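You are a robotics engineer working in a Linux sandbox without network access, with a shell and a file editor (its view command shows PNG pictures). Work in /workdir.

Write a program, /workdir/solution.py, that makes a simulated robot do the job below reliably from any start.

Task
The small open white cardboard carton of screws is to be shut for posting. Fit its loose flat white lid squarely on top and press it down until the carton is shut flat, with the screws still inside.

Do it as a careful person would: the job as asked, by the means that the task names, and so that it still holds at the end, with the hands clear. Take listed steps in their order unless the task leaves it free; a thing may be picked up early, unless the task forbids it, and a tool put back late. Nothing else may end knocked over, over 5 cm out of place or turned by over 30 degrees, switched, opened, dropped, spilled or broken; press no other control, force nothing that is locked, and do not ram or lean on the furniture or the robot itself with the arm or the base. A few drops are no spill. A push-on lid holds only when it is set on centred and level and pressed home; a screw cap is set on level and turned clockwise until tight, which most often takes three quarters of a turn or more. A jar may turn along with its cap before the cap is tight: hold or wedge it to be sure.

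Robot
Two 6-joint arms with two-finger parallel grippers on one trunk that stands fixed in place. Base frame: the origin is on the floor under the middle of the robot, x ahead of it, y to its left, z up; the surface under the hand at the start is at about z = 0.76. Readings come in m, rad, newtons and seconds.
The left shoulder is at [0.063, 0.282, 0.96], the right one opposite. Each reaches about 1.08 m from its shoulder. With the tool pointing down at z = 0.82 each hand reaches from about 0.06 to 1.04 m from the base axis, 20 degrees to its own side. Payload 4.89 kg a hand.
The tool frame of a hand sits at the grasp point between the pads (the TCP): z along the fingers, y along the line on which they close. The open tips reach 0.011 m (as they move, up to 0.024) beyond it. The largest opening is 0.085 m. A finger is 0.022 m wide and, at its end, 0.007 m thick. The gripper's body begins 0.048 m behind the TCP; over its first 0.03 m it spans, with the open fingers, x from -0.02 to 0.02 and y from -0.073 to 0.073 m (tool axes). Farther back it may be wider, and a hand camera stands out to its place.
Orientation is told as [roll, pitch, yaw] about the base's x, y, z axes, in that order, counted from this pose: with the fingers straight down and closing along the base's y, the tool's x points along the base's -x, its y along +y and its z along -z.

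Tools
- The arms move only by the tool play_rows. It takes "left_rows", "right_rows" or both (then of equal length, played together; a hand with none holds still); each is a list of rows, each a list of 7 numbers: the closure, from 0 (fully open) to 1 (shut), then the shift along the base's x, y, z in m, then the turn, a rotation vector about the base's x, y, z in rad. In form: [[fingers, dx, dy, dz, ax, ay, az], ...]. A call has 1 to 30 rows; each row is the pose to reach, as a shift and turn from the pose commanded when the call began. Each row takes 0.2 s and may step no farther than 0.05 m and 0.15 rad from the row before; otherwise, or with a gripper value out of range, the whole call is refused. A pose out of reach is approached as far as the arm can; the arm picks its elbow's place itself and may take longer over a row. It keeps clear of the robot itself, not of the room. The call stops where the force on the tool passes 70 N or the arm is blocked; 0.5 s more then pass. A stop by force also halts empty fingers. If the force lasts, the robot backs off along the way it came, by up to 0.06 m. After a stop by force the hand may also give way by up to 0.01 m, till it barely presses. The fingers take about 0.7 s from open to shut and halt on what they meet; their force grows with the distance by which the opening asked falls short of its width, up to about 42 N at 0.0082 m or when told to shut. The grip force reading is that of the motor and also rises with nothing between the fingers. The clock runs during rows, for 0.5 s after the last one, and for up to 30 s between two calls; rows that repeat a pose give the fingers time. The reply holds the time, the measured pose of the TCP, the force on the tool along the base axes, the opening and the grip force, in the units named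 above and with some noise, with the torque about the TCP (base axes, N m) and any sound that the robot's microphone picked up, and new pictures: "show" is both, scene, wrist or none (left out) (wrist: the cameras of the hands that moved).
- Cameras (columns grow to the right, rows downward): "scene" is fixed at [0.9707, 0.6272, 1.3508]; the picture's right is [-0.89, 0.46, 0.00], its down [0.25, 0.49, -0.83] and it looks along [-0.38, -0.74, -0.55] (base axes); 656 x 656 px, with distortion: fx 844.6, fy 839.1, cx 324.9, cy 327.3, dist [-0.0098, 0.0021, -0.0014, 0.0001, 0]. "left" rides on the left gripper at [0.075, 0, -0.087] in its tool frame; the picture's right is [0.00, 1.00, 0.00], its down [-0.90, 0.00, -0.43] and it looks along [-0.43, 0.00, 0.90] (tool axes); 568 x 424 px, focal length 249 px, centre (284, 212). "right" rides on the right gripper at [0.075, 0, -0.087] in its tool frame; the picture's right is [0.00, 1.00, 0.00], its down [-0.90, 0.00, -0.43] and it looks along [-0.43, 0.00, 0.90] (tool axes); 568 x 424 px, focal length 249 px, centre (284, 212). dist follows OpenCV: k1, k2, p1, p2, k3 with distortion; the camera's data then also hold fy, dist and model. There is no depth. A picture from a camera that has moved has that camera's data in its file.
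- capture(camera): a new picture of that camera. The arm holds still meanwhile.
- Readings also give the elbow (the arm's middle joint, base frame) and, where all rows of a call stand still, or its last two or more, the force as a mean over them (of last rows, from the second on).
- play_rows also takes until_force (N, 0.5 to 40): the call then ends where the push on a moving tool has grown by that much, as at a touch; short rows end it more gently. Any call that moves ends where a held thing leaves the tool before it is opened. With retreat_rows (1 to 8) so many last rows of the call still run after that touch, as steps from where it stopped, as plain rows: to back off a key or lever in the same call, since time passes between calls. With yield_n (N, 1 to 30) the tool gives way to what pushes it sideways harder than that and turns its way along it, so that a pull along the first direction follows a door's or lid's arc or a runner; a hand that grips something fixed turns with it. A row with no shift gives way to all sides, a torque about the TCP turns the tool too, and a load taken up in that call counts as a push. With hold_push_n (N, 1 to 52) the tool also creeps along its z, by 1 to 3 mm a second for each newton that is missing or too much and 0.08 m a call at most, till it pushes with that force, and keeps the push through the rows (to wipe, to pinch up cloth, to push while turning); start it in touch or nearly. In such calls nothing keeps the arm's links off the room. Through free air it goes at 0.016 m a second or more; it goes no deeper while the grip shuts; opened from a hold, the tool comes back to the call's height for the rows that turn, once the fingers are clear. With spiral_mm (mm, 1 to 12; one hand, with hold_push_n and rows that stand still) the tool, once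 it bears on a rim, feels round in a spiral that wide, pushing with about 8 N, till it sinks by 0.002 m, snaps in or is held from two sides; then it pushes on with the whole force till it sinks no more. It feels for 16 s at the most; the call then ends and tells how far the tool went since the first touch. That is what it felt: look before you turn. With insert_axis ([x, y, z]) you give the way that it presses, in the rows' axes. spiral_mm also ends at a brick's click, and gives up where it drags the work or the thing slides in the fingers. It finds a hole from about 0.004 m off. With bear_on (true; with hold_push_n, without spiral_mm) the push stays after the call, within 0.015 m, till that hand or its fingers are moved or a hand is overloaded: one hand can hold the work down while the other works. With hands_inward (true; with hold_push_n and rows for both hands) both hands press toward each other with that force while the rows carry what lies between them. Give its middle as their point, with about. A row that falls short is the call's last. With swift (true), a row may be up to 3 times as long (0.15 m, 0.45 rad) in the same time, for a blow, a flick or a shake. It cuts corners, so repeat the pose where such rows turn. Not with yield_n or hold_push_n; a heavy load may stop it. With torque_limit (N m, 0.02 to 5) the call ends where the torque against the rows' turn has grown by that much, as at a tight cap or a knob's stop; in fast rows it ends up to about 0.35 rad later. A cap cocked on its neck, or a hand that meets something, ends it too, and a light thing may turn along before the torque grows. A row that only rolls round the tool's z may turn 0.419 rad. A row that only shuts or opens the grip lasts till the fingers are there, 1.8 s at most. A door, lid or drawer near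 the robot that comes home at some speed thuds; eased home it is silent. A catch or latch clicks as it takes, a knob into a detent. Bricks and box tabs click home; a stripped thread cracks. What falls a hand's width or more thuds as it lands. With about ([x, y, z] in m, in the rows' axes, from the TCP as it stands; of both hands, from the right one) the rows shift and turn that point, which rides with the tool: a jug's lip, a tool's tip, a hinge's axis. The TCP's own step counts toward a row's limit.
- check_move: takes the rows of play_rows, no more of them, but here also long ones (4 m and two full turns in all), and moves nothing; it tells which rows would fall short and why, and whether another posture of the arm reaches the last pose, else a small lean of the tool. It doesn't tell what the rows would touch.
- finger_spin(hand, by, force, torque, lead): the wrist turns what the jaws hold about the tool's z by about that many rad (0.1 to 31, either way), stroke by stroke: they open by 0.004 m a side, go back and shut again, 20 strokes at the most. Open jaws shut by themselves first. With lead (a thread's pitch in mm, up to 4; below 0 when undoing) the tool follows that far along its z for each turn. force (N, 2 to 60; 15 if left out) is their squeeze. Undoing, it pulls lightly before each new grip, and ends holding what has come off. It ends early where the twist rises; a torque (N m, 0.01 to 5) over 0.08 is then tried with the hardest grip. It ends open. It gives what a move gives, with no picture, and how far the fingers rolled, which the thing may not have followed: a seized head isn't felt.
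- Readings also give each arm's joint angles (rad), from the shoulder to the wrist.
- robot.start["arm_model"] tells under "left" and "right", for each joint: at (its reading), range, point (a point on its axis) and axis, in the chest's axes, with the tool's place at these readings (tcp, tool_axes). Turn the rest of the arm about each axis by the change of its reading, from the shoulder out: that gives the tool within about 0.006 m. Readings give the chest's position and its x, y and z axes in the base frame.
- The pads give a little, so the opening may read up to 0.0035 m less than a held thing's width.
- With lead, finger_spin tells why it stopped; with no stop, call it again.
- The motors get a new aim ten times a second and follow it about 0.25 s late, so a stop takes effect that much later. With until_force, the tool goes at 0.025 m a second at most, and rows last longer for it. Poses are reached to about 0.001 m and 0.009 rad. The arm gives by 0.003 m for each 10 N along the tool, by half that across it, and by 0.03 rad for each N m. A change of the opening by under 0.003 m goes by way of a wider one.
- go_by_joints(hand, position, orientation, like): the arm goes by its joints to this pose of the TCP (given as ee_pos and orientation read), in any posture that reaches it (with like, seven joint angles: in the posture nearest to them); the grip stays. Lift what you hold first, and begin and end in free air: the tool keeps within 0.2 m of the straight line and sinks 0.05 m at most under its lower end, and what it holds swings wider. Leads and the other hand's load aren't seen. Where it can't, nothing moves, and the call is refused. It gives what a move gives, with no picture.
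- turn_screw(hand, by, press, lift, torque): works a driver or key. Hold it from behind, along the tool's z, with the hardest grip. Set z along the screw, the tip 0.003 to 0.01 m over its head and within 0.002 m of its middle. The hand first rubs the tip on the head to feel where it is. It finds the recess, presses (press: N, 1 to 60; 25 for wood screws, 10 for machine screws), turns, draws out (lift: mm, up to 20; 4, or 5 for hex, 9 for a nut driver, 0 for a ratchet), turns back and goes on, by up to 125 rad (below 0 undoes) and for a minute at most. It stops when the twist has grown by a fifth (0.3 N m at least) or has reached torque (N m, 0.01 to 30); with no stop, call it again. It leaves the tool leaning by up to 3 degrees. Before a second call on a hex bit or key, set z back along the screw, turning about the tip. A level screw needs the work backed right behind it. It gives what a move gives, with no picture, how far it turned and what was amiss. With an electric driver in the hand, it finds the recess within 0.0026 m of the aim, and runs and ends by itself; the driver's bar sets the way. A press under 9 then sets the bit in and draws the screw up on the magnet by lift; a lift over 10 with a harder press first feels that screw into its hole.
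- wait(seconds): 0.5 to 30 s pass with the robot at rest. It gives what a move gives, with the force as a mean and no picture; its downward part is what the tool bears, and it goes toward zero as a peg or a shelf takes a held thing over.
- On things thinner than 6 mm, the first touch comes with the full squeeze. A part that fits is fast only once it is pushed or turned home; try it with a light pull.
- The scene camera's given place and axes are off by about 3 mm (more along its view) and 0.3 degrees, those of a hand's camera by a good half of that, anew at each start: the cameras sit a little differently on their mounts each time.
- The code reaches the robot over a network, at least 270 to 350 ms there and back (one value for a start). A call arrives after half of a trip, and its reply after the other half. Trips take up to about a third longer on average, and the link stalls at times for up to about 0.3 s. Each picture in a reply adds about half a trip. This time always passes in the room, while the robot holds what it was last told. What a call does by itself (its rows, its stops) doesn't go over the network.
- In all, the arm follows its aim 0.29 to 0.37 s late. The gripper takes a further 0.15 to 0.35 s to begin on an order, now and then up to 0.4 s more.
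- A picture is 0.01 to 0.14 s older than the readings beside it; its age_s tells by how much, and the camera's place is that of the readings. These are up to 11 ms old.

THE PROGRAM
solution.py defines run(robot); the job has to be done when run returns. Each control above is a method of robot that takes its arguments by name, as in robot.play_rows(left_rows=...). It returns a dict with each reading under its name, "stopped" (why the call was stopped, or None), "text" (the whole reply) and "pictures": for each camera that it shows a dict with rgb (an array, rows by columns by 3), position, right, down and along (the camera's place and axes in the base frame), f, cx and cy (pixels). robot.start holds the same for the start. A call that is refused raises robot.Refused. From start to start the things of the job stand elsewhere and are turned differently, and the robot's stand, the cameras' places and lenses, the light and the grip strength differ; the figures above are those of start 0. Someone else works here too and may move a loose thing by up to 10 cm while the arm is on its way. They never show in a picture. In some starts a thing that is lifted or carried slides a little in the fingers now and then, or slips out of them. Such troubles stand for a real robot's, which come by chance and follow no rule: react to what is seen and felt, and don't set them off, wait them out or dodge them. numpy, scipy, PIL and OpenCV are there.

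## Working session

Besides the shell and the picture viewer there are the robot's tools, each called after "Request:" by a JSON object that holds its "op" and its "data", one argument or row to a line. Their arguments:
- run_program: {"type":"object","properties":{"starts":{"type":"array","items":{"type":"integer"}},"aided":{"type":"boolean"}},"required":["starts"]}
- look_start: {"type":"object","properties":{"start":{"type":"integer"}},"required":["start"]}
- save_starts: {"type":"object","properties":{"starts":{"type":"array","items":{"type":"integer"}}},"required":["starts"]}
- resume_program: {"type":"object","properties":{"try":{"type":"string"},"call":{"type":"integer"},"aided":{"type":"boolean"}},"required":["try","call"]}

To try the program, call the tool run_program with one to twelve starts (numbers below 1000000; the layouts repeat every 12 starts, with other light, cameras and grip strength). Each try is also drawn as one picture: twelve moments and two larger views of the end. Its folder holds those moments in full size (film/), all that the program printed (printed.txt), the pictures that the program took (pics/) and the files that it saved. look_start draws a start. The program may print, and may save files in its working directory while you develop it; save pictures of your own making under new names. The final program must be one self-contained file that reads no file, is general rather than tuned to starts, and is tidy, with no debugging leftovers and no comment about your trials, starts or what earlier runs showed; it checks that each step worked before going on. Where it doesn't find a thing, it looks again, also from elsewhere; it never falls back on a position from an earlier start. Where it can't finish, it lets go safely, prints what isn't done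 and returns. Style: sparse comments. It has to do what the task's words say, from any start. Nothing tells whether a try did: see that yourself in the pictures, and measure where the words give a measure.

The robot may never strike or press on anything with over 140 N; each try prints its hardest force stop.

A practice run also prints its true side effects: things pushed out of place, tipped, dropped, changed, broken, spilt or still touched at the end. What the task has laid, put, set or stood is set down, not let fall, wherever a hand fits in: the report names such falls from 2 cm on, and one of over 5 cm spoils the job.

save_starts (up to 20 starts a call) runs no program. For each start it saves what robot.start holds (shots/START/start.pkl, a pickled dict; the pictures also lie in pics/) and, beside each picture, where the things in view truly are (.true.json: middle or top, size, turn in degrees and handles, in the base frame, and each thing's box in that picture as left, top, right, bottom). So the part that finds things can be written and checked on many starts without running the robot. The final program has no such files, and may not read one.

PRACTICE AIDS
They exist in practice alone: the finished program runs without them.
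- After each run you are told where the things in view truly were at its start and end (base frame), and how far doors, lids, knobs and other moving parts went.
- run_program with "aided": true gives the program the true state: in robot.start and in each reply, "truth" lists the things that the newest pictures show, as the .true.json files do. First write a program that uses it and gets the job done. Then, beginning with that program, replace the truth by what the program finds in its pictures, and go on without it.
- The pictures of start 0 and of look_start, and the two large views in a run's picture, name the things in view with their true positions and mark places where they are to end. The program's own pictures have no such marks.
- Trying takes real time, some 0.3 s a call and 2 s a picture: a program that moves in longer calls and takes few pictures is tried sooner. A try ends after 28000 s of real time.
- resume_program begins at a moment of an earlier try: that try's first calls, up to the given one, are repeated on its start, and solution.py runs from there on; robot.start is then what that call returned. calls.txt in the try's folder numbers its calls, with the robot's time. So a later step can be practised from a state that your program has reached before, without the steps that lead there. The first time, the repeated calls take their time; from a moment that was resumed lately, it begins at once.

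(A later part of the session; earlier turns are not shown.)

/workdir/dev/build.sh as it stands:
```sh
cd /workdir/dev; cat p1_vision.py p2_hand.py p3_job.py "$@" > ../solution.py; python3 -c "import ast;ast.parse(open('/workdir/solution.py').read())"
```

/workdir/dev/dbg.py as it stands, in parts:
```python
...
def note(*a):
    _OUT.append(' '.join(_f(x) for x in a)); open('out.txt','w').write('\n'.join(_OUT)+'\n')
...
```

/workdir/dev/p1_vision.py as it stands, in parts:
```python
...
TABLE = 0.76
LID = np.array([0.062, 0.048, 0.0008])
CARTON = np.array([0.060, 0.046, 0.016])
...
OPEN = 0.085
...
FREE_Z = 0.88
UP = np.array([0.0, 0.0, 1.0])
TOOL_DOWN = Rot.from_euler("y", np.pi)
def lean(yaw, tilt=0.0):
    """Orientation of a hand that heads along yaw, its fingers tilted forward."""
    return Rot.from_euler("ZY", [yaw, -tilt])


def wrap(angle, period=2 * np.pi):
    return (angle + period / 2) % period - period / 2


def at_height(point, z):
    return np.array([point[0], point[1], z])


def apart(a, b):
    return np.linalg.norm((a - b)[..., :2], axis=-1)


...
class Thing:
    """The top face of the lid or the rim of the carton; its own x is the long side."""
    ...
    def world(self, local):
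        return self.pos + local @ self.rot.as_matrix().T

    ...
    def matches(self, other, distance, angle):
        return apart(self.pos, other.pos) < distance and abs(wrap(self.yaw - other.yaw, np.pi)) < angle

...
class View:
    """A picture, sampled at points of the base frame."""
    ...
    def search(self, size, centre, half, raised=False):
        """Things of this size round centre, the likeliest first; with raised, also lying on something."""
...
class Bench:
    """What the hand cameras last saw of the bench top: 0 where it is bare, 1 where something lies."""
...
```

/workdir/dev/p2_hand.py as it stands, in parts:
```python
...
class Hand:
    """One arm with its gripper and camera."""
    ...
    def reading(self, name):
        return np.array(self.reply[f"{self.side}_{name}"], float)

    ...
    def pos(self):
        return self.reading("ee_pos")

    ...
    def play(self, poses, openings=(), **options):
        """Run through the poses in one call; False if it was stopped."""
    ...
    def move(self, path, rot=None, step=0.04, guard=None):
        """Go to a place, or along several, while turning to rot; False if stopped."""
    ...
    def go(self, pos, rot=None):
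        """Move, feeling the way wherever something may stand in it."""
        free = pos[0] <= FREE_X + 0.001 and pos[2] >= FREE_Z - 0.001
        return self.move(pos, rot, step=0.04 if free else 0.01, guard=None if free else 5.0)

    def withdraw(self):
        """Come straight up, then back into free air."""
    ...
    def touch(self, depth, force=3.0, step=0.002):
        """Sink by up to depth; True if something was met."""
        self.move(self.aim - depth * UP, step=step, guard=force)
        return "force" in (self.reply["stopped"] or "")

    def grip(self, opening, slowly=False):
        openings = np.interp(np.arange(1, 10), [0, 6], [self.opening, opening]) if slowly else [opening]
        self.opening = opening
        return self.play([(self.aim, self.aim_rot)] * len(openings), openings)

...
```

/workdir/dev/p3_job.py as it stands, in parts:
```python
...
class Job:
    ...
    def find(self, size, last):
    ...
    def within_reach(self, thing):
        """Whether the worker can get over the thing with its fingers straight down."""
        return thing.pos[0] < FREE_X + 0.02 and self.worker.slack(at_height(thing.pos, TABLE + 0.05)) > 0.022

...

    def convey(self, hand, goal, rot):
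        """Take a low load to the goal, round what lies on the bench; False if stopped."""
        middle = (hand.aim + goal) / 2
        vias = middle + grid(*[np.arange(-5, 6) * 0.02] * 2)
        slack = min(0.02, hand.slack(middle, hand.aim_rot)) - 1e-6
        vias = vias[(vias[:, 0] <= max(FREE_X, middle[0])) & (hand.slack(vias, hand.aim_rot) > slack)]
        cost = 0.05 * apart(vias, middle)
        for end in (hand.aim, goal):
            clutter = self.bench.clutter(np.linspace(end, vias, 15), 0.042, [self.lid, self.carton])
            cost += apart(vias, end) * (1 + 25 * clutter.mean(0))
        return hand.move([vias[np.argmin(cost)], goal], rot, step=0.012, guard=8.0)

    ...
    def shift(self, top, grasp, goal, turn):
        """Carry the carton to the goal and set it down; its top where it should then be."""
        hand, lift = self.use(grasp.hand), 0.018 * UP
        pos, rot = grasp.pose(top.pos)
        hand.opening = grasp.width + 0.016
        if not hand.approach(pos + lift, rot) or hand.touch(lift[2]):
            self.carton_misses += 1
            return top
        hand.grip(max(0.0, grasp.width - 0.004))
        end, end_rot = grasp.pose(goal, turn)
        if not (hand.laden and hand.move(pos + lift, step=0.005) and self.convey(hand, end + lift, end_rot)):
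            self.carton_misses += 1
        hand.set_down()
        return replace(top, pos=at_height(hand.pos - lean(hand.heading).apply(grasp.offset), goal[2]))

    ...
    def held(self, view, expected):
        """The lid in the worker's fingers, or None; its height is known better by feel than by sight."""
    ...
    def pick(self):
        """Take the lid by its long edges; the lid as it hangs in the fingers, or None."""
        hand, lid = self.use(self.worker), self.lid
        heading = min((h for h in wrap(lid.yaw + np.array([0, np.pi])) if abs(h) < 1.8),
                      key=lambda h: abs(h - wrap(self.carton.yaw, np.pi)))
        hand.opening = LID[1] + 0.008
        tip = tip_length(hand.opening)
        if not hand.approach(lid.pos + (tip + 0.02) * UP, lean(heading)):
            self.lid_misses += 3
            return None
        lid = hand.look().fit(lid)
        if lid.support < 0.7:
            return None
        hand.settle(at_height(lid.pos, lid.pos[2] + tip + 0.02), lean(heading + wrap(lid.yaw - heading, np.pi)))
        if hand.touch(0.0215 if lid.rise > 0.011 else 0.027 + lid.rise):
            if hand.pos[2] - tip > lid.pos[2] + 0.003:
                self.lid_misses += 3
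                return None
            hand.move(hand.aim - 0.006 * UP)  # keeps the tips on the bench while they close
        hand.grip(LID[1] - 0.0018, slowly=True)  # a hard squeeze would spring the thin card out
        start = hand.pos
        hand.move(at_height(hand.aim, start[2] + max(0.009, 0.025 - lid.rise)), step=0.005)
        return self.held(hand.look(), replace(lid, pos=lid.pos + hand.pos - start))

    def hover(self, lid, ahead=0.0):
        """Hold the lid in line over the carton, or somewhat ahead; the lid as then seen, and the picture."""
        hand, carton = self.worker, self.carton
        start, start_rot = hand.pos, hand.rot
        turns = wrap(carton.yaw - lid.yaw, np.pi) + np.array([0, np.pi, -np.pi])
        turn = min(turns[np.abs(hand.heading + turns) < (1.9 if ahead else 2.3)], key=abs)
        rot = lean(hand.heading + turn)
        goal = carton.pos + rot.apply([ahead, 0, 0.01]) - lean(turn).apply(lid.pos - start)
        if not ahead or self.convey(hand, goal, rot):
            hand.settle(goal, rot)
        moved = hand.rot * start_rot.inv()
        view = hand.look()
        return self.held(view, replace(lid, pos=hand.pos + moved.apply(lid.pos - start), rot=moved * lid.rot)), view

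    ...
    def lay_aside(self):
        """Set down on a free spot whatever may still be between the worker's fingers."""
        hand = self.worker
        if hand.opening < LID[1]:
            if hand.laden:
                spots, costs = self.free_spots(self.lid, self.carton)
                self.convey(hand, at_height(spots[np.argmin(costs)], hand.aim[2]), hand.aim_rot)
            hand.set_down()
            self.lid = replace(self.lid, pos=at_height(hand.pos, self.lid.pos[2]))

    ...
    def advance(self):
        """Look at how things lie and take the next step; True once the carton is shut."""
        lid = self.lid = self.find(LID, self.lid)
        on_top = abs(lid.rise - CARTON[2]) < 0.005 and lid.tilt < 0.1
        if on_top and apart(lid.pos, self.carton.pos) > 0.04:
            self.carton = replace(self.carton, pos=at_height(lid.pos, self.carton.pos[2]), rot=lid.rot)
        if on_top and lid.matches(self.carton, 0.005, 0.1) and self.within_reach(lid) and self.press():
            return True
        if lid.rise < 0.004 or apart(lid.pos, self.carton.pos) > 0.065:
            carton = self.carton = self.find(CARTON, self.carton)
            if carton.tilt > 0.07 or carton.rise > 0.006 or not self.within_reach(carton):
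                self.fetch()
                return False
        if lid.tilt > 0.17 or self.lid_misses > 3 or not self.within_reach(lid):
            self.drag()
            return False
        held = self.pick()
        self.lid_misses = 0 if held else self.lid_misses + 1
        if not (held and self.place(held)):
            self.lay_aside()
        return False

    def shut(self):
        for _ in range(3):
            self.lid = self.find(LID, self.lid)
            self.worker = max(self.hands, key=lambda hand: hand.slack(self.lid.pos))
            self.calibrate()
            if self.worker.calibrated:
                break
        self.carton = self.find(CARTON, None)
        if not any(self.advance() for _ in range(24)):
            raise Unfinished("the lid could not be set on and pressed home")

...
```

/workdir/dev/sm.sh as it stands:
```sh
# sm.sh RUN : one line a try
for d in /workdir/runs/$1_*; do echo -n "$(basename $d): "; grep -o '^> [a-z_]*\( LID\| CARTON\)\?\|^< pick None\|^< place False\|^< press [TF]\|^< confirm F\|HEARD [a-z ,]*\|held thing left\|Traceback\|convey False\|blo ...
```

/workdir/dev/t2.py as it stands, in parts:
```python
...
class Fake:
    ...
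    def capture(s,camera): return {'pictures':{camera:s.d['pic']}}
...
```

```bash
cd /workdir/dev; cat > e_pick.py <<'E'


def run(robot):
    out=[]
    h=Hand(robot,'right'); rng=np.random.default_rng(2)
    def lid(): 
        t=[t for t in h.reply['truth'] if t['name']=='screw carton lid'][0]; return np.array(t['centre']),np.radians(t['yaw']),t.get('tilt')
    scene=View(robot.start['pictures']['scene']); home=scene.search(LID,Bench.CENTRE,.38)[0].pos
    h.opening=.056; h.go(at_height(home,.88),lean(np.pi/2)); robot.capture(camera='right'); h.move(at_height(home,.79),step=.02)
    V={'A':(.0463,.0463,.006),'B':(.0469,.0469,.006),'C':(.0467,.0467,.011),'E':(.0455,.0471,.006),'N':(.0455,.0477,.006)}
    st=lambda: (h.reply['stopped'] or '')[11:50].replace('(right hand)','')
    for rep in range(8):
      for name,(w,w2,press) in V.items():
        o=.056
        p,yaw,_=lid(); yaw=wrap(yaw-np.pi/2,np.pi)+np.pi/2; e=rng.uniform(-1,1,2)
        h.opening=o; h.move(at_height(p,.788)+[e[0]*.001,0,0],lean(yaw+e[1]*.012)); 
        h.touch(.02); z0=h.pos[2]
        ws=[o,o]+list(np.linspace(o,w,7)[1:])+[w]*3+([w2]*4 if w2!=w else [])
        h.reply=robot.play_rows(right_rows=[[1-x/OPEN,0,0,-press,0,0,0] for x in ws]); h.opening=w2; h.aim=h.pos if h.reply['stopped'] else h.aim-press*UP
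        g=f"z{h.pos[2]:.4f} w{h.reading('width')} g{h.reading('grasp_force')} F{h.reading('force')[2]} {st()}"
        ok=h.move([at_height(h.aim,.795),at_height(home,.795)+[.0,.03,0],at_height(home,.795)],lean(np.pi/2),step=.004); h.aim=h.pos
        if ok: ok=h.play([(h.aim+[0,.003*(k%2),0],h.aim_rot) for k in range(25)])
        q,_,tl=lid(); out.append(f"{name} {'OK' if q[2]>.766 and ok else 'FAIL'} {g} -> w{h.reading('width')} g{h.reading('grasp_force')} {np.round((q-h.pos)*1000,1)[2]} {st()}")
        open('out.txt','w').write('\n'.join(out)+'\n')
        if ok and q[2]>.766: h.move(at_height(h.aim,.7825),step=.005)
        h.grip(.056)
    h.withdraw()
E
bash build.sh e_pick.py
```

```text
(no output)
```

Request:
{"op": "run_program", "data": {
  "starts": [4,6,8],
  "aided": true
}}

```text
start 4: the program ran to its end; ended at 700 s after 245 calls; force stops 0; side effects: none; picture: runs/013_start4/film.png
truly, at the start (base frame, m): small screw carton middle [0.671, 0.091, 0.768], turned 22.0 degrees; memory module middle [0.554, -0.191, 0.786], turned -96.0 degrees; memory module middle [0.544, -0.19, 0.782], turned -96.0 degrees; laptop middle [0.583, -0.184, 0.78], turned -96.0 degrees; dust brush middle [0.724, 0.208, 0.765], turned 90.0 degrees; laptop lid middle [0.584, -0.184, 0.764], turned to -0.0 degrees (shut 0.0, open 130.0); blue power board middle [0.78, 0.27, 0.779], turned -90.0 degrees; board holder middle [0.78, 0.27, 0.77], turned -90.0 degrees; laptop fan wheel middle [0.549, -0.055, 0.785], turned to 0.0 degrees (shut 0.0, open 360.0); battery lock slider middle [0.509, -0.031, 0.791], slid to 0.0 (shut 0.0, open 0.003); drive caddy middle [0.667, -0.094, 0.785], turned -96.0 degrees; iron cord middle [0.82,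 0.395, 0.771]; paste spreader middle [0.86, 0.33, 0.764], turned -82.0 degrees; rechargeable cell middle [0.778, 0.481, 0.767], turned -113.0 degrees; soldering iron middle [0.906, 0.44, 0.803], turned -90.0 degrees; cross screwdriver middle [0.883, 0.26, 0.768], turned 82.0 degrees
truly, at the end (base frame, m): small screw carton middle [0.671, 0.091, 0.768], turned 22.0 degrees; screw carton lid middle [0.794, -0.089, 0.761], turned -90.0 degrees; rosin box lid middle [0.873, -0.1, 0.775], turned -115.0 degrees; rosin box middle [0.873, -0.1, 0.766], turned -115.0 degrees; ashtray collar middle [0.92, -0.161, 0.847], turned -102.0 degrees; caddy screw middle [0.691, -0.156, 0.79], turned to 0.0 degrees (shut 0.0, open 720.0); drive caddy middle [0.667, -0.094, 0.785], turned -96.0 degrees; data cable plug middle [0.866, -0.175, 0.763], turned 87.0 degrees; cup ashtray middle [0.92, -0.161, 0.805], turned -102.0 degrees; card reader middle [0.726, 0.01, 0.764], turned 77.0 degrees; caddy screw middle [0.629, -0.149, 0.79], turned to 0.0 degrees (shut 0.0, open 720.0); monitor panel middle [0.996, -0.193, 0.95], turned to -0.0 degrees (shut 0.0, open 15.0); monitor middle [0.969, -0.19, 0.855], turned -95.0 degrees; mouse main button middle [0.742, -0.299, 0.779], slid to -0.0 (shut 0.0, open 0.001); mouse menu button middle [0.767, -0.304, 0.779], slid to -0.0 (shut 0.0, open 0.001); mouse wheel middle [0.754, -0.303, 0.776], turned to 0.0 degrees (shut 0.0, open 360.0)
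truly, parts that move: laptop lid turns from 0 (shut) to 130 (open) degrees: -0 at the start, -0 to -0 on the way, -0 at the end; laptop fan wheel turns from 0 (shut) to 360 (open) degrees: 0 at the start, 0 to 0 on the way, 0 at the end; battery lock slider slides from 0 (shut) to 3 (open) mm: 0 at the start, 0 to 0 on the way, 0 at the end; monitor panel turns from 0 (shut) to 15 (open) degrees: -0 at the start, -0 to -0 on the way, -0 at the end; mouse main button slides from 0 (shut) to 1 (open) mm: -0 at the start, -0 to -0 on the way, -0 at the end; mouse menu button slides from 0 (shut) to 1 (open) mm: -0 at the start, -0 to -0 on the way, -0 at the end; mouse wheel turns from 0 (shut) to 360 (open) degrees: 0 at the start, 0 to 0 on the way, 0 at the end; caddy screw turns from 0 (shut) to 720 (open) degrees: 0 at the start, 0 to 0 on the way, 0 at the end

start 6: the program ran to its end; ended at 865 s after 282 calls; force stops 0; side effects: none; picture: runs/013_start6/film.png
truly, at the start (base frame, m): small screw carton middle [0.871, 0.114, 0.768], turned 97.0 degrees; memory module middle [0.604, -0.191, 0.786], turned -96.0 degrees; laptop middle [0.633, -0.184, 0.78], turned -96.0 degrees; memory module middle [0.594, -0.19, 0.782], turned -96.0 degrees; drive caddy middle [0.717, -0.094, 0.785], turned -96.0 degrees; laptop lid middle [0.634, -0.184, 0.764], turned to -0.0 degrees (shut 0.0, open 130.0); laptop fan wheel middle [0.599, -0.055, 0.785], turned to 0.0 degrees (shut 0.0, open 360.0); mouse main button middle [0.792, -0.299, 0.779], slid to -0.0 (shut 0.0, open 0.001); battery lock slider middle [0.559, -0.031, 0.791], slid to 0.0 (shut 0.0, open 0.003); mouse wheel middle [0.804, -0.303, 0.776], turned to 0.0 degrees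 (shut 0.0, open 360.0); mouse menu button middle [0.817, -0.304, 0.779], slid to -0.0 (shut 0.0, open 0.001); computer mouse middle [0.799, -0.328, 0.774], turned -102.0 degrees; dust brush middle [0.774, 0.208, 0.765], turned 90.0 degrees; screw carton lid middle [0.84, -0.08, 0.761], turned -90.0 degrees; ashtray collar middle [0.97, -0.161, 0.847], turned -102.0 degrees; card reader middle [0.776, 0.01, 0.764], turned 77.0 degrees
truly, at the end (base frame, m): small screw carton middle [0.871, 0.114, 0.768], turned 97.0 degrees; screw carton lid middle [0.838, -0.08, 0.761], turned -90.0 degrees; rosin box lid middle [0.923, -0.1, 0.775], turned -115.0 degrees; rosin box middle [0.923, -0.1, 0.766], turned -115.0 degrees; caddy screw middle [0.741, -0.156, 0.79], turned to 0.0 degrees (shut 0.0, open 720.0); drive caddy middle [0.717, -0.094, 0.785], turned -96.0 degrees; ashtray collar middle [0.97, -0.161, 0.847], turned -102.0 degrees; card reader middle [0.776, 0.01, 0.764], turned 77.0 degrees; small screw middle [0.914, 0.017, 0.762], turned -90.0 degrees; data cable plug middle [0.916, -0.175, 0.763], turned 87.0 degrees; cup ashtray middle [0.97, -0.161, 0.805], turned -102.0 degrees; small screw middle [0.914, 0.029, 0.762], turned -90.0 degrees; small screw middle [0.914, 0.041, 0.762], turned -90.0 degrees; caddy screw middle [0.679, -0.149, 0.79], turned to 0.0 degrees (shut 0.0, open 720.0); small screw middle [0.966, 0.017, 0.762], turned -90.0 degrees; small screw middle [0.966, 0.029, 0.762], turned -90.0 degrees
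truly, parts that move: laptop lid turns from 0 (shut) to 130 (open) degrees: -0 at the start, -0 to -0 on the way, -0 at the end; laptop fan wheel turns from 0 (shut) to 360 (open) degrees: 0 at the start, 0 to 0 on the way, 0 at the end; mouse main button slides from 0 (shut) to 1 (open) mm: -0 at the start, -0 to -0 on the way, -0 at the end; battery lock slider slides from 0 (shut) to 3 (open) mm: 0 at the start, 0 to 0 on the way, 0 at the end; mouse wheel turns from 0 (shut) to 360 (open) degrees: 0 at the start, 0 to 0 on the way, 0 at the end; mouse menu button slides from 0 (shut) to 1 (open) mm: -0 at the start, -0 to -0 on the way, -0 at the end; caddy screw turns from 0 (shut) to 720 (open) degrees: 0 at the start, 0 to 0 on the way, 0 at the end; caddy screw turns from 0 (shut) to 720 (open) degrees: 0 at the start, 0 to 0 on the way, 0 at the end

start 8: the program crashed; ended at 394 s after 137 calls; force stops 0; side effects: none; picture: runs/013_start8/film.png
truly, at the start (base frame, m): small screw carton middle [0.868, 0.042, 0.768], turned -140.0 degrees; memory module middle [0.604, -0.191, 0.786], turned -96.0 degrees; laptop middle [0.633, -0.184, 0.78], turned -96.0 degrees; memory module middle [0.594, -0.19, 0.782], turned -96.0 degrees; laptop lid middle [0.634, -0.184, 0.764], turned to -0.0 degrees (shut 0.0, open 130.0); dust brush middle [0.774, 0.208, 0.765], turned 90.0 degrees; blue power board middle [0.83, 0.27, 0.779], turned -90.0 degrees; board holder middle [0.83, 0.27, 0.77], turned -90.0 degrees; mouse main button middle [0.792, -0.299, 0.779], slid to -0.0 (shut 0.0, open 0.001); drive caddy middle [0.717, -0.094, 0.785], turned -96.0 degrees; mouse wheel middle [0.804, -0.303, 0.776], turned to 0.0 degrees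 (shut 0.0, open 360.0); laptop fan wheel middle [0.599, -0.055, 0.785], turned to 0.0 degrees (shut 0.0, open 360.0); computer mouse middle [0.799, -0.328, 0.774], turned -102.0 degrees; mouse menu button middle [0.817, -0.304, 0.779], slid to -0.0 (shut 0.0, open 0.001); iron cord middle [0.87, 0.395, 0.771]; battery lock slider middle [0.559, -0.031, 0.791], slid to 0.0 (shut 0.0, open 0.003)
truly, at the end (base frame, m): 
truly, parts that move: laptop lid turns from 0 (shut) to 130 (open) degrees: -0 at the start, -0 to -0 on the way, -0 at the end; mouse main button slides from 0 (shut) to 1 (open) mm: -0 at the start, -0 to -0 on the way, -0 at the end; mouse wheel turns from 0 (shut) to 360 (open) degrees: 0 at the start, 0 to 0 on the way, 0 at the end; laptop fan wheel turns from 0 (shut) to 360 (open) degrees: 0 at the start, 0 to 0 on the way, 0 at the end; mouse menu button slides from 0 (shut) to 1 (open) mm: -0 at the start, -0 to -0 on the way, -0 at the end; battery lock slider slides from 0 (shut) to 3 (open) mm: 0 at the start, 0 to 0 on the way, 0 at the end; caddy screw turns from 0 (shut) to 720 (open) degrees: 0 at the start, 0 to 0 on the way, 0 at the end; caddy screw turns from 0 (shut) to 720 (open) degrees: 0 at the start, 0 to 0 on the way, 0 at the end
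Traceback (most recent call last):
  File "solution.py", line 837, in run
    q,_,tl=lid(); out.append(f"{name} {'OK' if q[2]>.766 and ok else 'FAIL'} {g} -> w{h.reading('width')} g{h.reading('grasp_force')} {np.round((q-h.pos)*1000,1)[2]} {st()}")
           ~~~^^
  File "solution.py", line 821, in lid
    t=[t for t in h.reply['truth'] if t['name']=='screw carton lid'][0]; return np.array(t['centre']),np.radians(t['yaw']),t.get('tilt')
      ~~~~~~~~~~~~~~~~~~~~~~~~~~~~~~~~~~~~~~~~~~~~~~~~~~~~~~~~~~~~~~^^^
IndexError: list index out of range
```

```bash
cd /workdir/runs; for d in 013_*; do echo $d $(cut -d' ' -f1,2 $d/out.txt | sort | uniq -c | tr -s ' \n' ' '); done; grep -h FAIL 013_*/out.txt | sort | cut -c1-90; for k in A B C E N; do echo $k $(grep -h "^$k OK" 013_*/out.txt | sed 's/.*-> w[0-9.]* g\([0-9.]*\).*/\1/' | sort -n); done
```

```text
013_start4 5 A FAIL 3 A OK 5 B FAIL 3 B OK 4 C FAIL 4 C OK 4 E FAIL 4 E OK 4 N FAIL 4 N OK
013_start6 8 A OK 2 B FAIL 6 B OK 8 C OK 8 E OK 5 N FAIL 3 N OK
013_start8 2 A FAIL 3 A OK 3 B FAIL 1 B OK 2 C FAIL 2 C OK 3 E FAIL 1 E OK 3 N FAIL 1 N OK
A FAIL z0.7805 w0.0528 g0.0 F-0.3 row 4 : the held thing left -> w0.0467 g0.1 -34.4 
A FAIL z0.7811 w0.048 g3.0 F14.9  -> w0.0594 g0.0 -34.0 row 6 : the held thing left
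A FAIL z0.7811 w0.0482 g3.5 F12.6  -> w0.0469 g0.1 -24.6 row 5 : the held thing left
A FAIL z0.7812 w0.0478 g7.3 F14.7  -> w0.0456 g0.2 -34.7 row 12 : the held thing lef
A FAIL z0.7812 w0.0485 g5.4 F15.8  -> w0.0461 g0.0 -28.8 row 6 : the held thing left
A FAIL z0.7813 w0.0476 g4.0 F15.7  -> w0.0465 g0.0 -23.8 row 5 : the held thing left
A FAIL z0.7814 w0.0476 g7.7 F0.0 row 9 : the held thing left -> w0.0461 g0.0 -26.6 row 4 :
B FAIL z0.7796 w0.0597 g0.0 F1.8  -> w0.0467 g0.0 1.6 row 1 : the held thing left
B FAIL z0.7806 w0.0509 g10.9 F24.4  -> w0.0504 g0.1 -20.1 row 1 : the held thing left
B FAIL z0.7808 w0.0536 g0.1 F0.2 row 4 : the held thing left -> w0.0464 g0.0 -34.0 
B FAIL z0.7810 w0.0485 g4.8 F12.1  -> w0.0476 g2.8 -20.4 row 4 : the held thing left
B FAIL z0.7811 w0.0484 g4.8 F13.5  -> w0.0465 g0.1 -33.8 row 18 : the held thing lef
B FAIL z0.7811 w0.0487 g5.0 F15.1  -> w0.0512 g0.1 -20.5 row 4 : the held thing left
B FAIL z0.7812 w0.0476 g4.1 F14.2  -> w0.0471 g0.0 -27.3 row 6 : the held thing left
B FAIL z0.7812 w0.0483 g5.0 F14.5  -> w0.0472 g0.1 -27.4 row 6 : the held thing left
B FAIL z0.7812 w0.0486 g3.8 F13.9  -> w0.047 g0.0 -27.8 row 6 : the held thing left
B FAIL z0.7812 w0.0489 g6.3 F16.2  -> w0.0468 g0.2 -30.5 row 7 : the held thing left
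C FAIL z0.7809 w0.0485 g6.7 F24.7  -> w0.0468 g0.0 -34.7 row 11 : the held thing lef
C FAIL z0.7809 w0.0496 g9.2 F21.1  -> w0.0591 g0.3 -29.8 row 8 : the held thing left
C FAIL z0.7810 w0.049 g9.2 F22.8  -> w0.0463 g0.1 -33.8 row 21 : the held thing lef
C FAIL z0.7810 w0.0497 g10.5 F22.3  -> w0.0464 g0.2 -33.0 row 9 : the held thing left
C FAIL z0.7811 w0.0477 g8.1 F22.8  -> w0.0463 g0.1 -34.1 row 11 : the held thing lef
C FAIL z0.7811 w0.0482 g8.2 F22.9  -> w0.0465 g0.1 -27.3 row 7 : the held thing left
E FAIL z0.7806 w0.0514 g1.5 F11.2  -> w0.0464 g0.2 -34.0 row 18 : the held thing lef
E FAIL z0.7812 w0.0474 g20.2 F14.5  -> w0.0474 g0.2 -34.7 
E FAIL z0.7812 w0.0475 g4.1 F14.8  -> w0.0467 g0.0 -34.4 row 12 : the held thing lef
E FAIL z0.7812 w0.0477 g4.6 F13.8  -> w0.0477 g0.1 -33.6 row 12 : the held thing lef
E FAIL z0.7813 w0.0479 g4.3 F13.7  -> w0.0478 g0.0 -30.0 row 7 : the held thing left
E FAIL z0.7813 w0.0485 g4.2 F15.4  -> w0.0474 g0.1 -33.6 row 15 : the held thing lef
E FAIL z0.7814 w0.0475 g21.3 F13.2  -> w0.0475 g1.9 -20.1 row 4 : the held thing left
N FAIL z0.7803 w0.0523 g3.4 F12.5  -> w0.0476 g2.7 -20.4 row 2 : the held thing left
N FAIL z0.7805 w0.053 g0.0 F-0.4 row 4 : the held thing left -> w0.0477 g0.0 -34.7 
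N FAIL z0.7810 w0.0487 g3.1 F13.8  -> w0.0477 g0.0 -20.5 row 4 : the held thing left
N FAIL z0.7810 w0.0495 g2.8 F13.2  -> w0.0475 g0.1 -34.2 
N FAIL z0.7811 w0.0493 g4.2 F12.3  -> w0.0473 g0.0 -22.2 row 5 : the held thing left
N FAIL z0.7812 w0.0476 g4.3 F16.3  -> w0.0503 g0.1 -32.8 row 7 : the held thing left
N FAIL z0.7812 w0.0484 g2.2 F12.0  -> w0.0476 g0.1 -34.3 
N FAIL z0.7812 w0.0487 g2.8 F12.9  -> w0.0477 g0.1 -34.7 
N FAIL z0.7812 w0.0489 g1.9 F13.2  -> w0.0477 g0.1 -34.3 
N FAIL z0.7813 w0.0473 g4.7 F15.0  -> w0.0473 g0.1 -34.0 row 12 : the held thing lef
N FAIL z0.7813 w0.0477 g19.4 F14.9  -> w0.0486 g0.0 -34.5 
N FAIL z0.7813 w0.0482 g5.4 F18.2  -> w0.0477 g0.0 -34.1 
A 2.5 2.5 2.6 2.8 3.1 3.3 3.3 3.4 3.8 4.0 4.3 4.4 5.1 7.2
B 1.8 1.9 1.9 2.4 2.4 2.5 2.6 2.7 3.9 6.8
C 2.4 2.6 2.7 3.0 3.0 3.0 3.1 3.2 3.4 3.4 4.0 4.5 4.7 5.4
E 0.9 1.3 1.3 1.5 1.6 1.6 2.0 2.3 2.4 2.7 3.0 3.1 5.2
N 0.1 0.7 0.7 1.6 1.6 3.0 3.3 5.5
```

```bash
cd /workdir/dev; python3 - <<'E'
s=open('p3_job.py').read()
s=s.replace("""        hand.move(at_height(hand.aim, start[2] + max(0.009, 0.025 - lid.rise)), step=0.005)
        return self.held(""","""        above = at_height(hand.aim, start[2] + max(0.009, 0.025 - lid.rise))
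        if not any(hand.move(above, step=0.005) for _ in range(3)):
            return None
        return self.held(""")
s=s.replace("def convey(self, hand, goal, rot):","def convey(self, hand, goal, rot, ignore):")
s=s.replace("0.042, [self.lid, self.carton])","0.042, ignore)")
s=s.replace("""        if not (hand.laden and hand.move(pos + lift, step=0.005) and self.convey(hand, end + lift, end_rot)):
""","""        lifted = hand.laden and hand.move(pos + lift, step=0.005)
        if not (lifted and self.convey(hand, end + lift, end_rot, [top, self.home or top])):
""")
s=s.replace("self.convey(hand, goal, rot):","self.convey(hand, goal, rot, [self.lid, carton]):")
s=s.replace("hand.aim[2]), hand.aim_rot)\n            hand.set_down","hand.aim[2]), None, [self.lid, self.carton])\n            hand.set_down")
s=s.replace("""        on_top = abs(lid.rise - CARTON[2]) < 0.005 and lid.tilt < 0.1
        if on_top and apart(lid.pos, self.carton.pos) > 0.04:
            self.carton = replace(self.carton, pos=at_height(lid.pos, self.carton.pos[2]), rot=lid.rot)
        if on_top and lid.matches(self.carton, 0.005, 0.1) and self.within_reach(lid) and self.press():
            return True
        if lid.rise < 0.004 or apart(lid.pos, self.carton.pos) > 0.065:
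""","""        if abs(lid.rise - CARTON[2]) < 0.005 and lid.tilt < 0.1:
            if not self.carton or apart(lid.pos, self.carton.pos) > 0.04:
                self.carton = Thing(CARTON, at_height(lid.pos, TABLE + CARTON[2]), lid.rot)
            if lid.matches(self.carton, 0.005, 0.1) and self.within_reach(lid) and self.press():
                return True
        if not (self.carton and lid.rise > 0.004 and apart(lid.pos, self.carton.pos) < 0.065):
""")
s=s.replace("""        self.carton = self.find(CARTON, None)
        if not any(self.advance() for _ in range(24)):""","""        if not any(self.advance() for _ in range(ROUNDS)):""")
open('p3_job.py','w').write(s)
s=open('p1_vision.py').read()
s=s.replace("UP = np.array","ROUNDS = 24\nUP = np.array")
open('p1_vision.py','w').write(s)
E
cat > e_drop.py <<'E'

ROUNDS=30
_place=Job.place
def _place2(self,lid):
    if 'plan' not in _S:
        c=self.carton; k=0 if c.pos[0]>.77 else 1
        _S['plan']=[[('rel',.011,.006,20),('rel',0,-.04,0),('rel',.042,0,10),('abs',.90,-.03,30),('rel',.002,.002,5)],
                    [('rel',.003,0,88),('rel',.03,-.03,35),('abs',.735,.005,70),('rel',0,.053,0),('abs',.865,.03,80)]][k]
    if not _S['plan']: return _place(self,lid)
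    kind,x,y,a=_S['plan'].pop(0); note('> scenario',kind,x,y,a)
    c=self.carton
    self.carton=replace(c,pos=c.world(np.array([x,y,0])),rot=lean(c.yaw+np.radians(a))) if kind=='rel' else replace(c,pos=np.array([x,y,.776]),rot=lean(np.radians(a)))
    l,_=self.hover(lid,ahead=1e-6); self.carton=c; h=self.worker
    h.move(h.aim-.005*UP); h.grip(.06); self.lid=l or lid
    return True
Job.place=_place2
E
bash build.sh dbg.py e_drop.py
```

```text
(no output)
```

Request:
{"op": "run_program", "data": {
  "starts": [2,3],
  "aided": true
}}

```text
start 2: the program ran to its end; ended at 826 s after 418 calls; force stops 0; side effects: none; picture: runs/014_start2/film.png
truly, at the start (base frame, m): small screw carton middle [0.7, 0.095, 0.768], turned -10.0 degrees; memory module middle [0.554, -0.191, 0.786], turned -96.0 degrees; memory module middle [0.544, -0.19, 0.782], turned -96.0 degrees; laptop middle [0.583, -0.184, 0.78], turned -96.0 degrees; dust brush middle [0.724, 0.208, 0.765], turned 90.0 degrees; laptop lid middle [0.584, -0.184, 0.764], turned to -0.0 degrees (shut 0.0, open 130.0); drive caddy middle [0.667, -0.094, 0.785], turned -96.0 degrees; blue power board middle [0.78, 0.27, 0.779], turned -90.0 degrees; laptop fan wheel middle [0.549, -0.055, 0.785], turned to 0.0 degrees (shut 0.0, open 360.0); board holder middle [0.78, 0.27, 0.77], turned -90.0 degrees; battery lock slider middle [0.509, -0.031, 0.791], slid to 0.0 (shut 0.0, open 0.003); mouse main button middle [0.742, -0.299, 0.779], slid to -0.0 (shut 0.0, open 0.001); iron cord middle [0.82, 0.395, 0.771]; mouse wheel middle [0.754, -0.303, 0.776], turned to 0.0 degrees (shut 0.0, open 360.0); mouse menu button middle [0.767, -0.304, 0.779], slid to -0.0 (shut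 0.0, open 0.001); cross screwdriver middle [0.883, 0.26, 0.768], turned 82.0 degrees
truly, at the end (base frame, m): small screw carton middle [0.705, 0.074, 0.768], turned -2.0 degrees; laptop battery middle [0.525, -0.6, 0.768], turned -82.0 degrees; first network plug middle [0.667, -0.52, 0.765], turned -90.0 degrees; memory module middle [0.554, -0.191, 0.786], turned -96.0 degrees; solder reel middle [0.65, 0.613, 0.793], turned -90.0 degrees; memory module middle [0.544, -0.19, 0.782], turned -96.0 degrees; laptop middle [0.583, -0.184, 0.78], turned -96.0 degrees; second network plug middle [0.667, -0.56, 0.765], turned -90.0 degrees; blue memory bundle middle [0.756, -0.439, 0.785], turned -114.0 degrees; laptop lid middle [0.584, -0.184, 0.764], turned to -0.0 degrees (shut 0.0, open 130.0); mouse main button middle [0.742, -0.299, 0.779], slid to -0.0 (shut 0.0, open 0.001); computer mouse middle [0.749, -0.328, 0.774], turned -102.0 degrees; mouse wheel middle [0.754, -0.303, 0.776], turned to 0.0 degrees (shut 0.0, open 360.0); mouse menu button middle [0.767, -0.304, 0.779], slid to -0.0 (shut 0.0, open 0.001); rechargeable cell middle [0.766, 0.514, 0.767], turned -82.0 degrees; blue patch lead middle [0.726, -0.577, 0.763]
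truly, parts that move: laptop lid turns from 0 (shut) to 130 (open) degrees: -0 at the start, -0 to -0 on the way, -0 at the end; laptop fan wheel turns from 0 (shut) to 360 (open) degrees: 0 at the start, 0 to 0 on the way, -0 at the end; battery lock slider slides from 0 (shut) to 3 (open) mm: 0 at the start, 0 to 0 on the way, -0 at the end; mouse main button slides from 0 (shut) to 1 (open) mm: -0 at the start, -0 to -0 on the way, -0 at the end; mouse wheel turns from 0 (shut) to 360 (open) degrees: 0 at the start, 0 to 0 on the way, 0 at the end; mouse menu button slides from 0 (shut) to 1 (open) mm: -0 at the start, -0 to -0 on the way, -0 at the end; monitor panel turns from 0 (shut) to 15 (open) degrees: -0 at the start, -0 to -0 on the way, -0 at the end; caddy screw turns from 0 (shut) to 720 (open) degrees: 0 at the start, 0 to 0 on the way, 0 at the end
The carton is not shut: the lid could not be set on and pressed home

start 3: the program ran to its end; ended at 821 s after 415 calls; force stops 0; side effects: screw carton was pushed out of place; carton screw was pushed out of place; picture: runs/014_start3/film.png
truly, at the start (base frame, m): small screw carton middle [0.782, 0.068, 0.768], turned -172.0 degrees; dust brush middle [0.724, 0.208, 0.765], turned 90.0 degrees; mouse main button middle [0.742, -0.299, 0.779], slid to -0.0 (shut 0.0, open 0.001); mouse wheel middle [0.754, -0.303, 0.776], turned to 0.0 degrees (shut 0.0, open 360.0); mouse menu button middle [0.767, -0.304, 0.779], slid to -0.0 (shut 0.0, open 0.001); blue power board middle [0.78, 0.27, 0.779], turned -90.0 degrees; computer mouse middle [0.749, -0.328, 0.774], turned -102.0 degrees; board holder middle [0.78, 0.27, 0.77], turned -90.0 degrees; laptop middle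 [0.583, -0.184, 0.78], turned -96.0 degrees; blue memory bundle middle [0.756, -0.439, 0.785], turned -114.0 degrees; memory module middle [0.554, -0.191, 0.786], turned -96.0 degrees; green memory bundle middle [0.77, -0.415, 0.77], turned -126.0 degrees; memory module middle [0.544, -0.19, 0.782], turned -96.0 degrees; clear memory tray middle [0.772, -0.417, 0.768], turned -126.0 degrees; laptop lid middle [0.584, -0.184, 0.764], turned to -0.0 degrees (shut 0.0, open 130.0); cable test key middle [0.812, -0.444, 0.785], slid to -0.0 (shut 0.0, open 0.002)
truly, at the end (base frame, m): small screw carton middle [0.765, 0.018, 0.772], turned -140.0 degrees; laptop battery middle [0.525, -0.6, 0.768], turned -82.0 degrees; first network plug middle [0.667, -0.52, 0.765], turned -90.0 degrees; solder reel middle [0.65, 0.613, 0.793], turned -90.0 degrees; memory module middle [0.554, -0.191, 0.786], turned -96.0 degrees; memory module middle [0.544, -0.19, 0.782], turned -96.0 degrees; laptop middle [0.583, -0.184, 0.78], turned -96.0 degrees; second network plug middle [0.667, -0.56, 0.765], turned -90.0 degrees; blue memory bundle middle [0.756, -0.439, 0.785], turned -114.0 degrees; laptop lid middle [0.584, -0.184, 0.764], turned to -0.0 degrees (shut 0.0, open 130.0); mouse main button middle [0.742, -0.299, 0.779], slid to -0.0 (shut 0.0, open 0.001); computer mouse middle [0.749, -0.328, 0.774], turned -102.0 degrees; green memory bundle middle [0.77, -0.415, 0.77], turned -126.0 degrees; mouse wheel middle [0.754, -0.303, 0.776], turned to 0.0 degrees (shut 0.0, open 360.0); clear memory tray middle [0.772, -0.417, 0.768], turned -126.0 degrees; mouse menu button middle [0.767, -0.304, 0.779], slid to -0.0 (shut 0.0, open 0.001)
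truly, parts that move: mouse main button slides from 0 (shut) to 1 (open) mm: -0 at the start, -0 to -0 on the way, -0 at the end; mouse wheel turns from 0 (shut) to 360 (open) degrees: 0 at the start, 0 to 0 on the way, 0 at the end; mouse menu button slides from 0 (shut) to 1 (open) mm: -0 at the start, -0 to -0 on the way, -0 at the end; laptop lid turns from 0 (shut) to 130 (open) degrees: -0 at the start, -0 to -0 on the way, -0 at the end; cable test key slides from 0 (shut) to 2 (open) mm: -0 at the start, -0 to -0 on the way, -0 at the end; monitor panel turns from 0 (shut) to 15 (open) degrees: -0 at the start, -0 to -0 on the way, -0 at the end; caddy screw turns from 0 (shut) to 720 (open) degrees: 0 at the start, 0 to 0 on the way, 0 at the end; caddy screw turns from 0 (shut) to 720 (open) degrees: 0 at the start, 0 to 0 on the way, 0 at the end
```

```bash
cd /workdir/dev; bash sm.sh 014
```

```text
014_start2: l l c pick scenario l pick scenario l ? drag l ? drag l ? drag l ? drag l ? drag l ? drag l ? drag l ? drag l ? drag l ? drag l ? drag l ? drag l ? drag l ? drag l ? drag l ? drag l c pick pick None lay_aside l c drag l c pick scenario l ? c drag l ? c drag l ? c drag l ? c drag l ? c drag l ? c drag l ? c drag l ? c drag l ? c drag 
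014_start3: l l c pick scenario l pick scenario l ? drag l ? drag l ? drag l ? drag l ? drag l ? drag l ? drag l ? drag l ? drag l c pick scenario l ? drag l ? c ? fetch shift l c pick held thing left pick None lay_aside l c pick held thing left pick None lay_aside l c pick held thing left pick None lay_aside l c pick held thing left pick None lay_aside l c drag l c pick scenario l ? c drag l ? c drag l c pick scenario l pick place place False lay_aside l c pick place held thing left l press HEARD snap press T put_back shift l ? 
```

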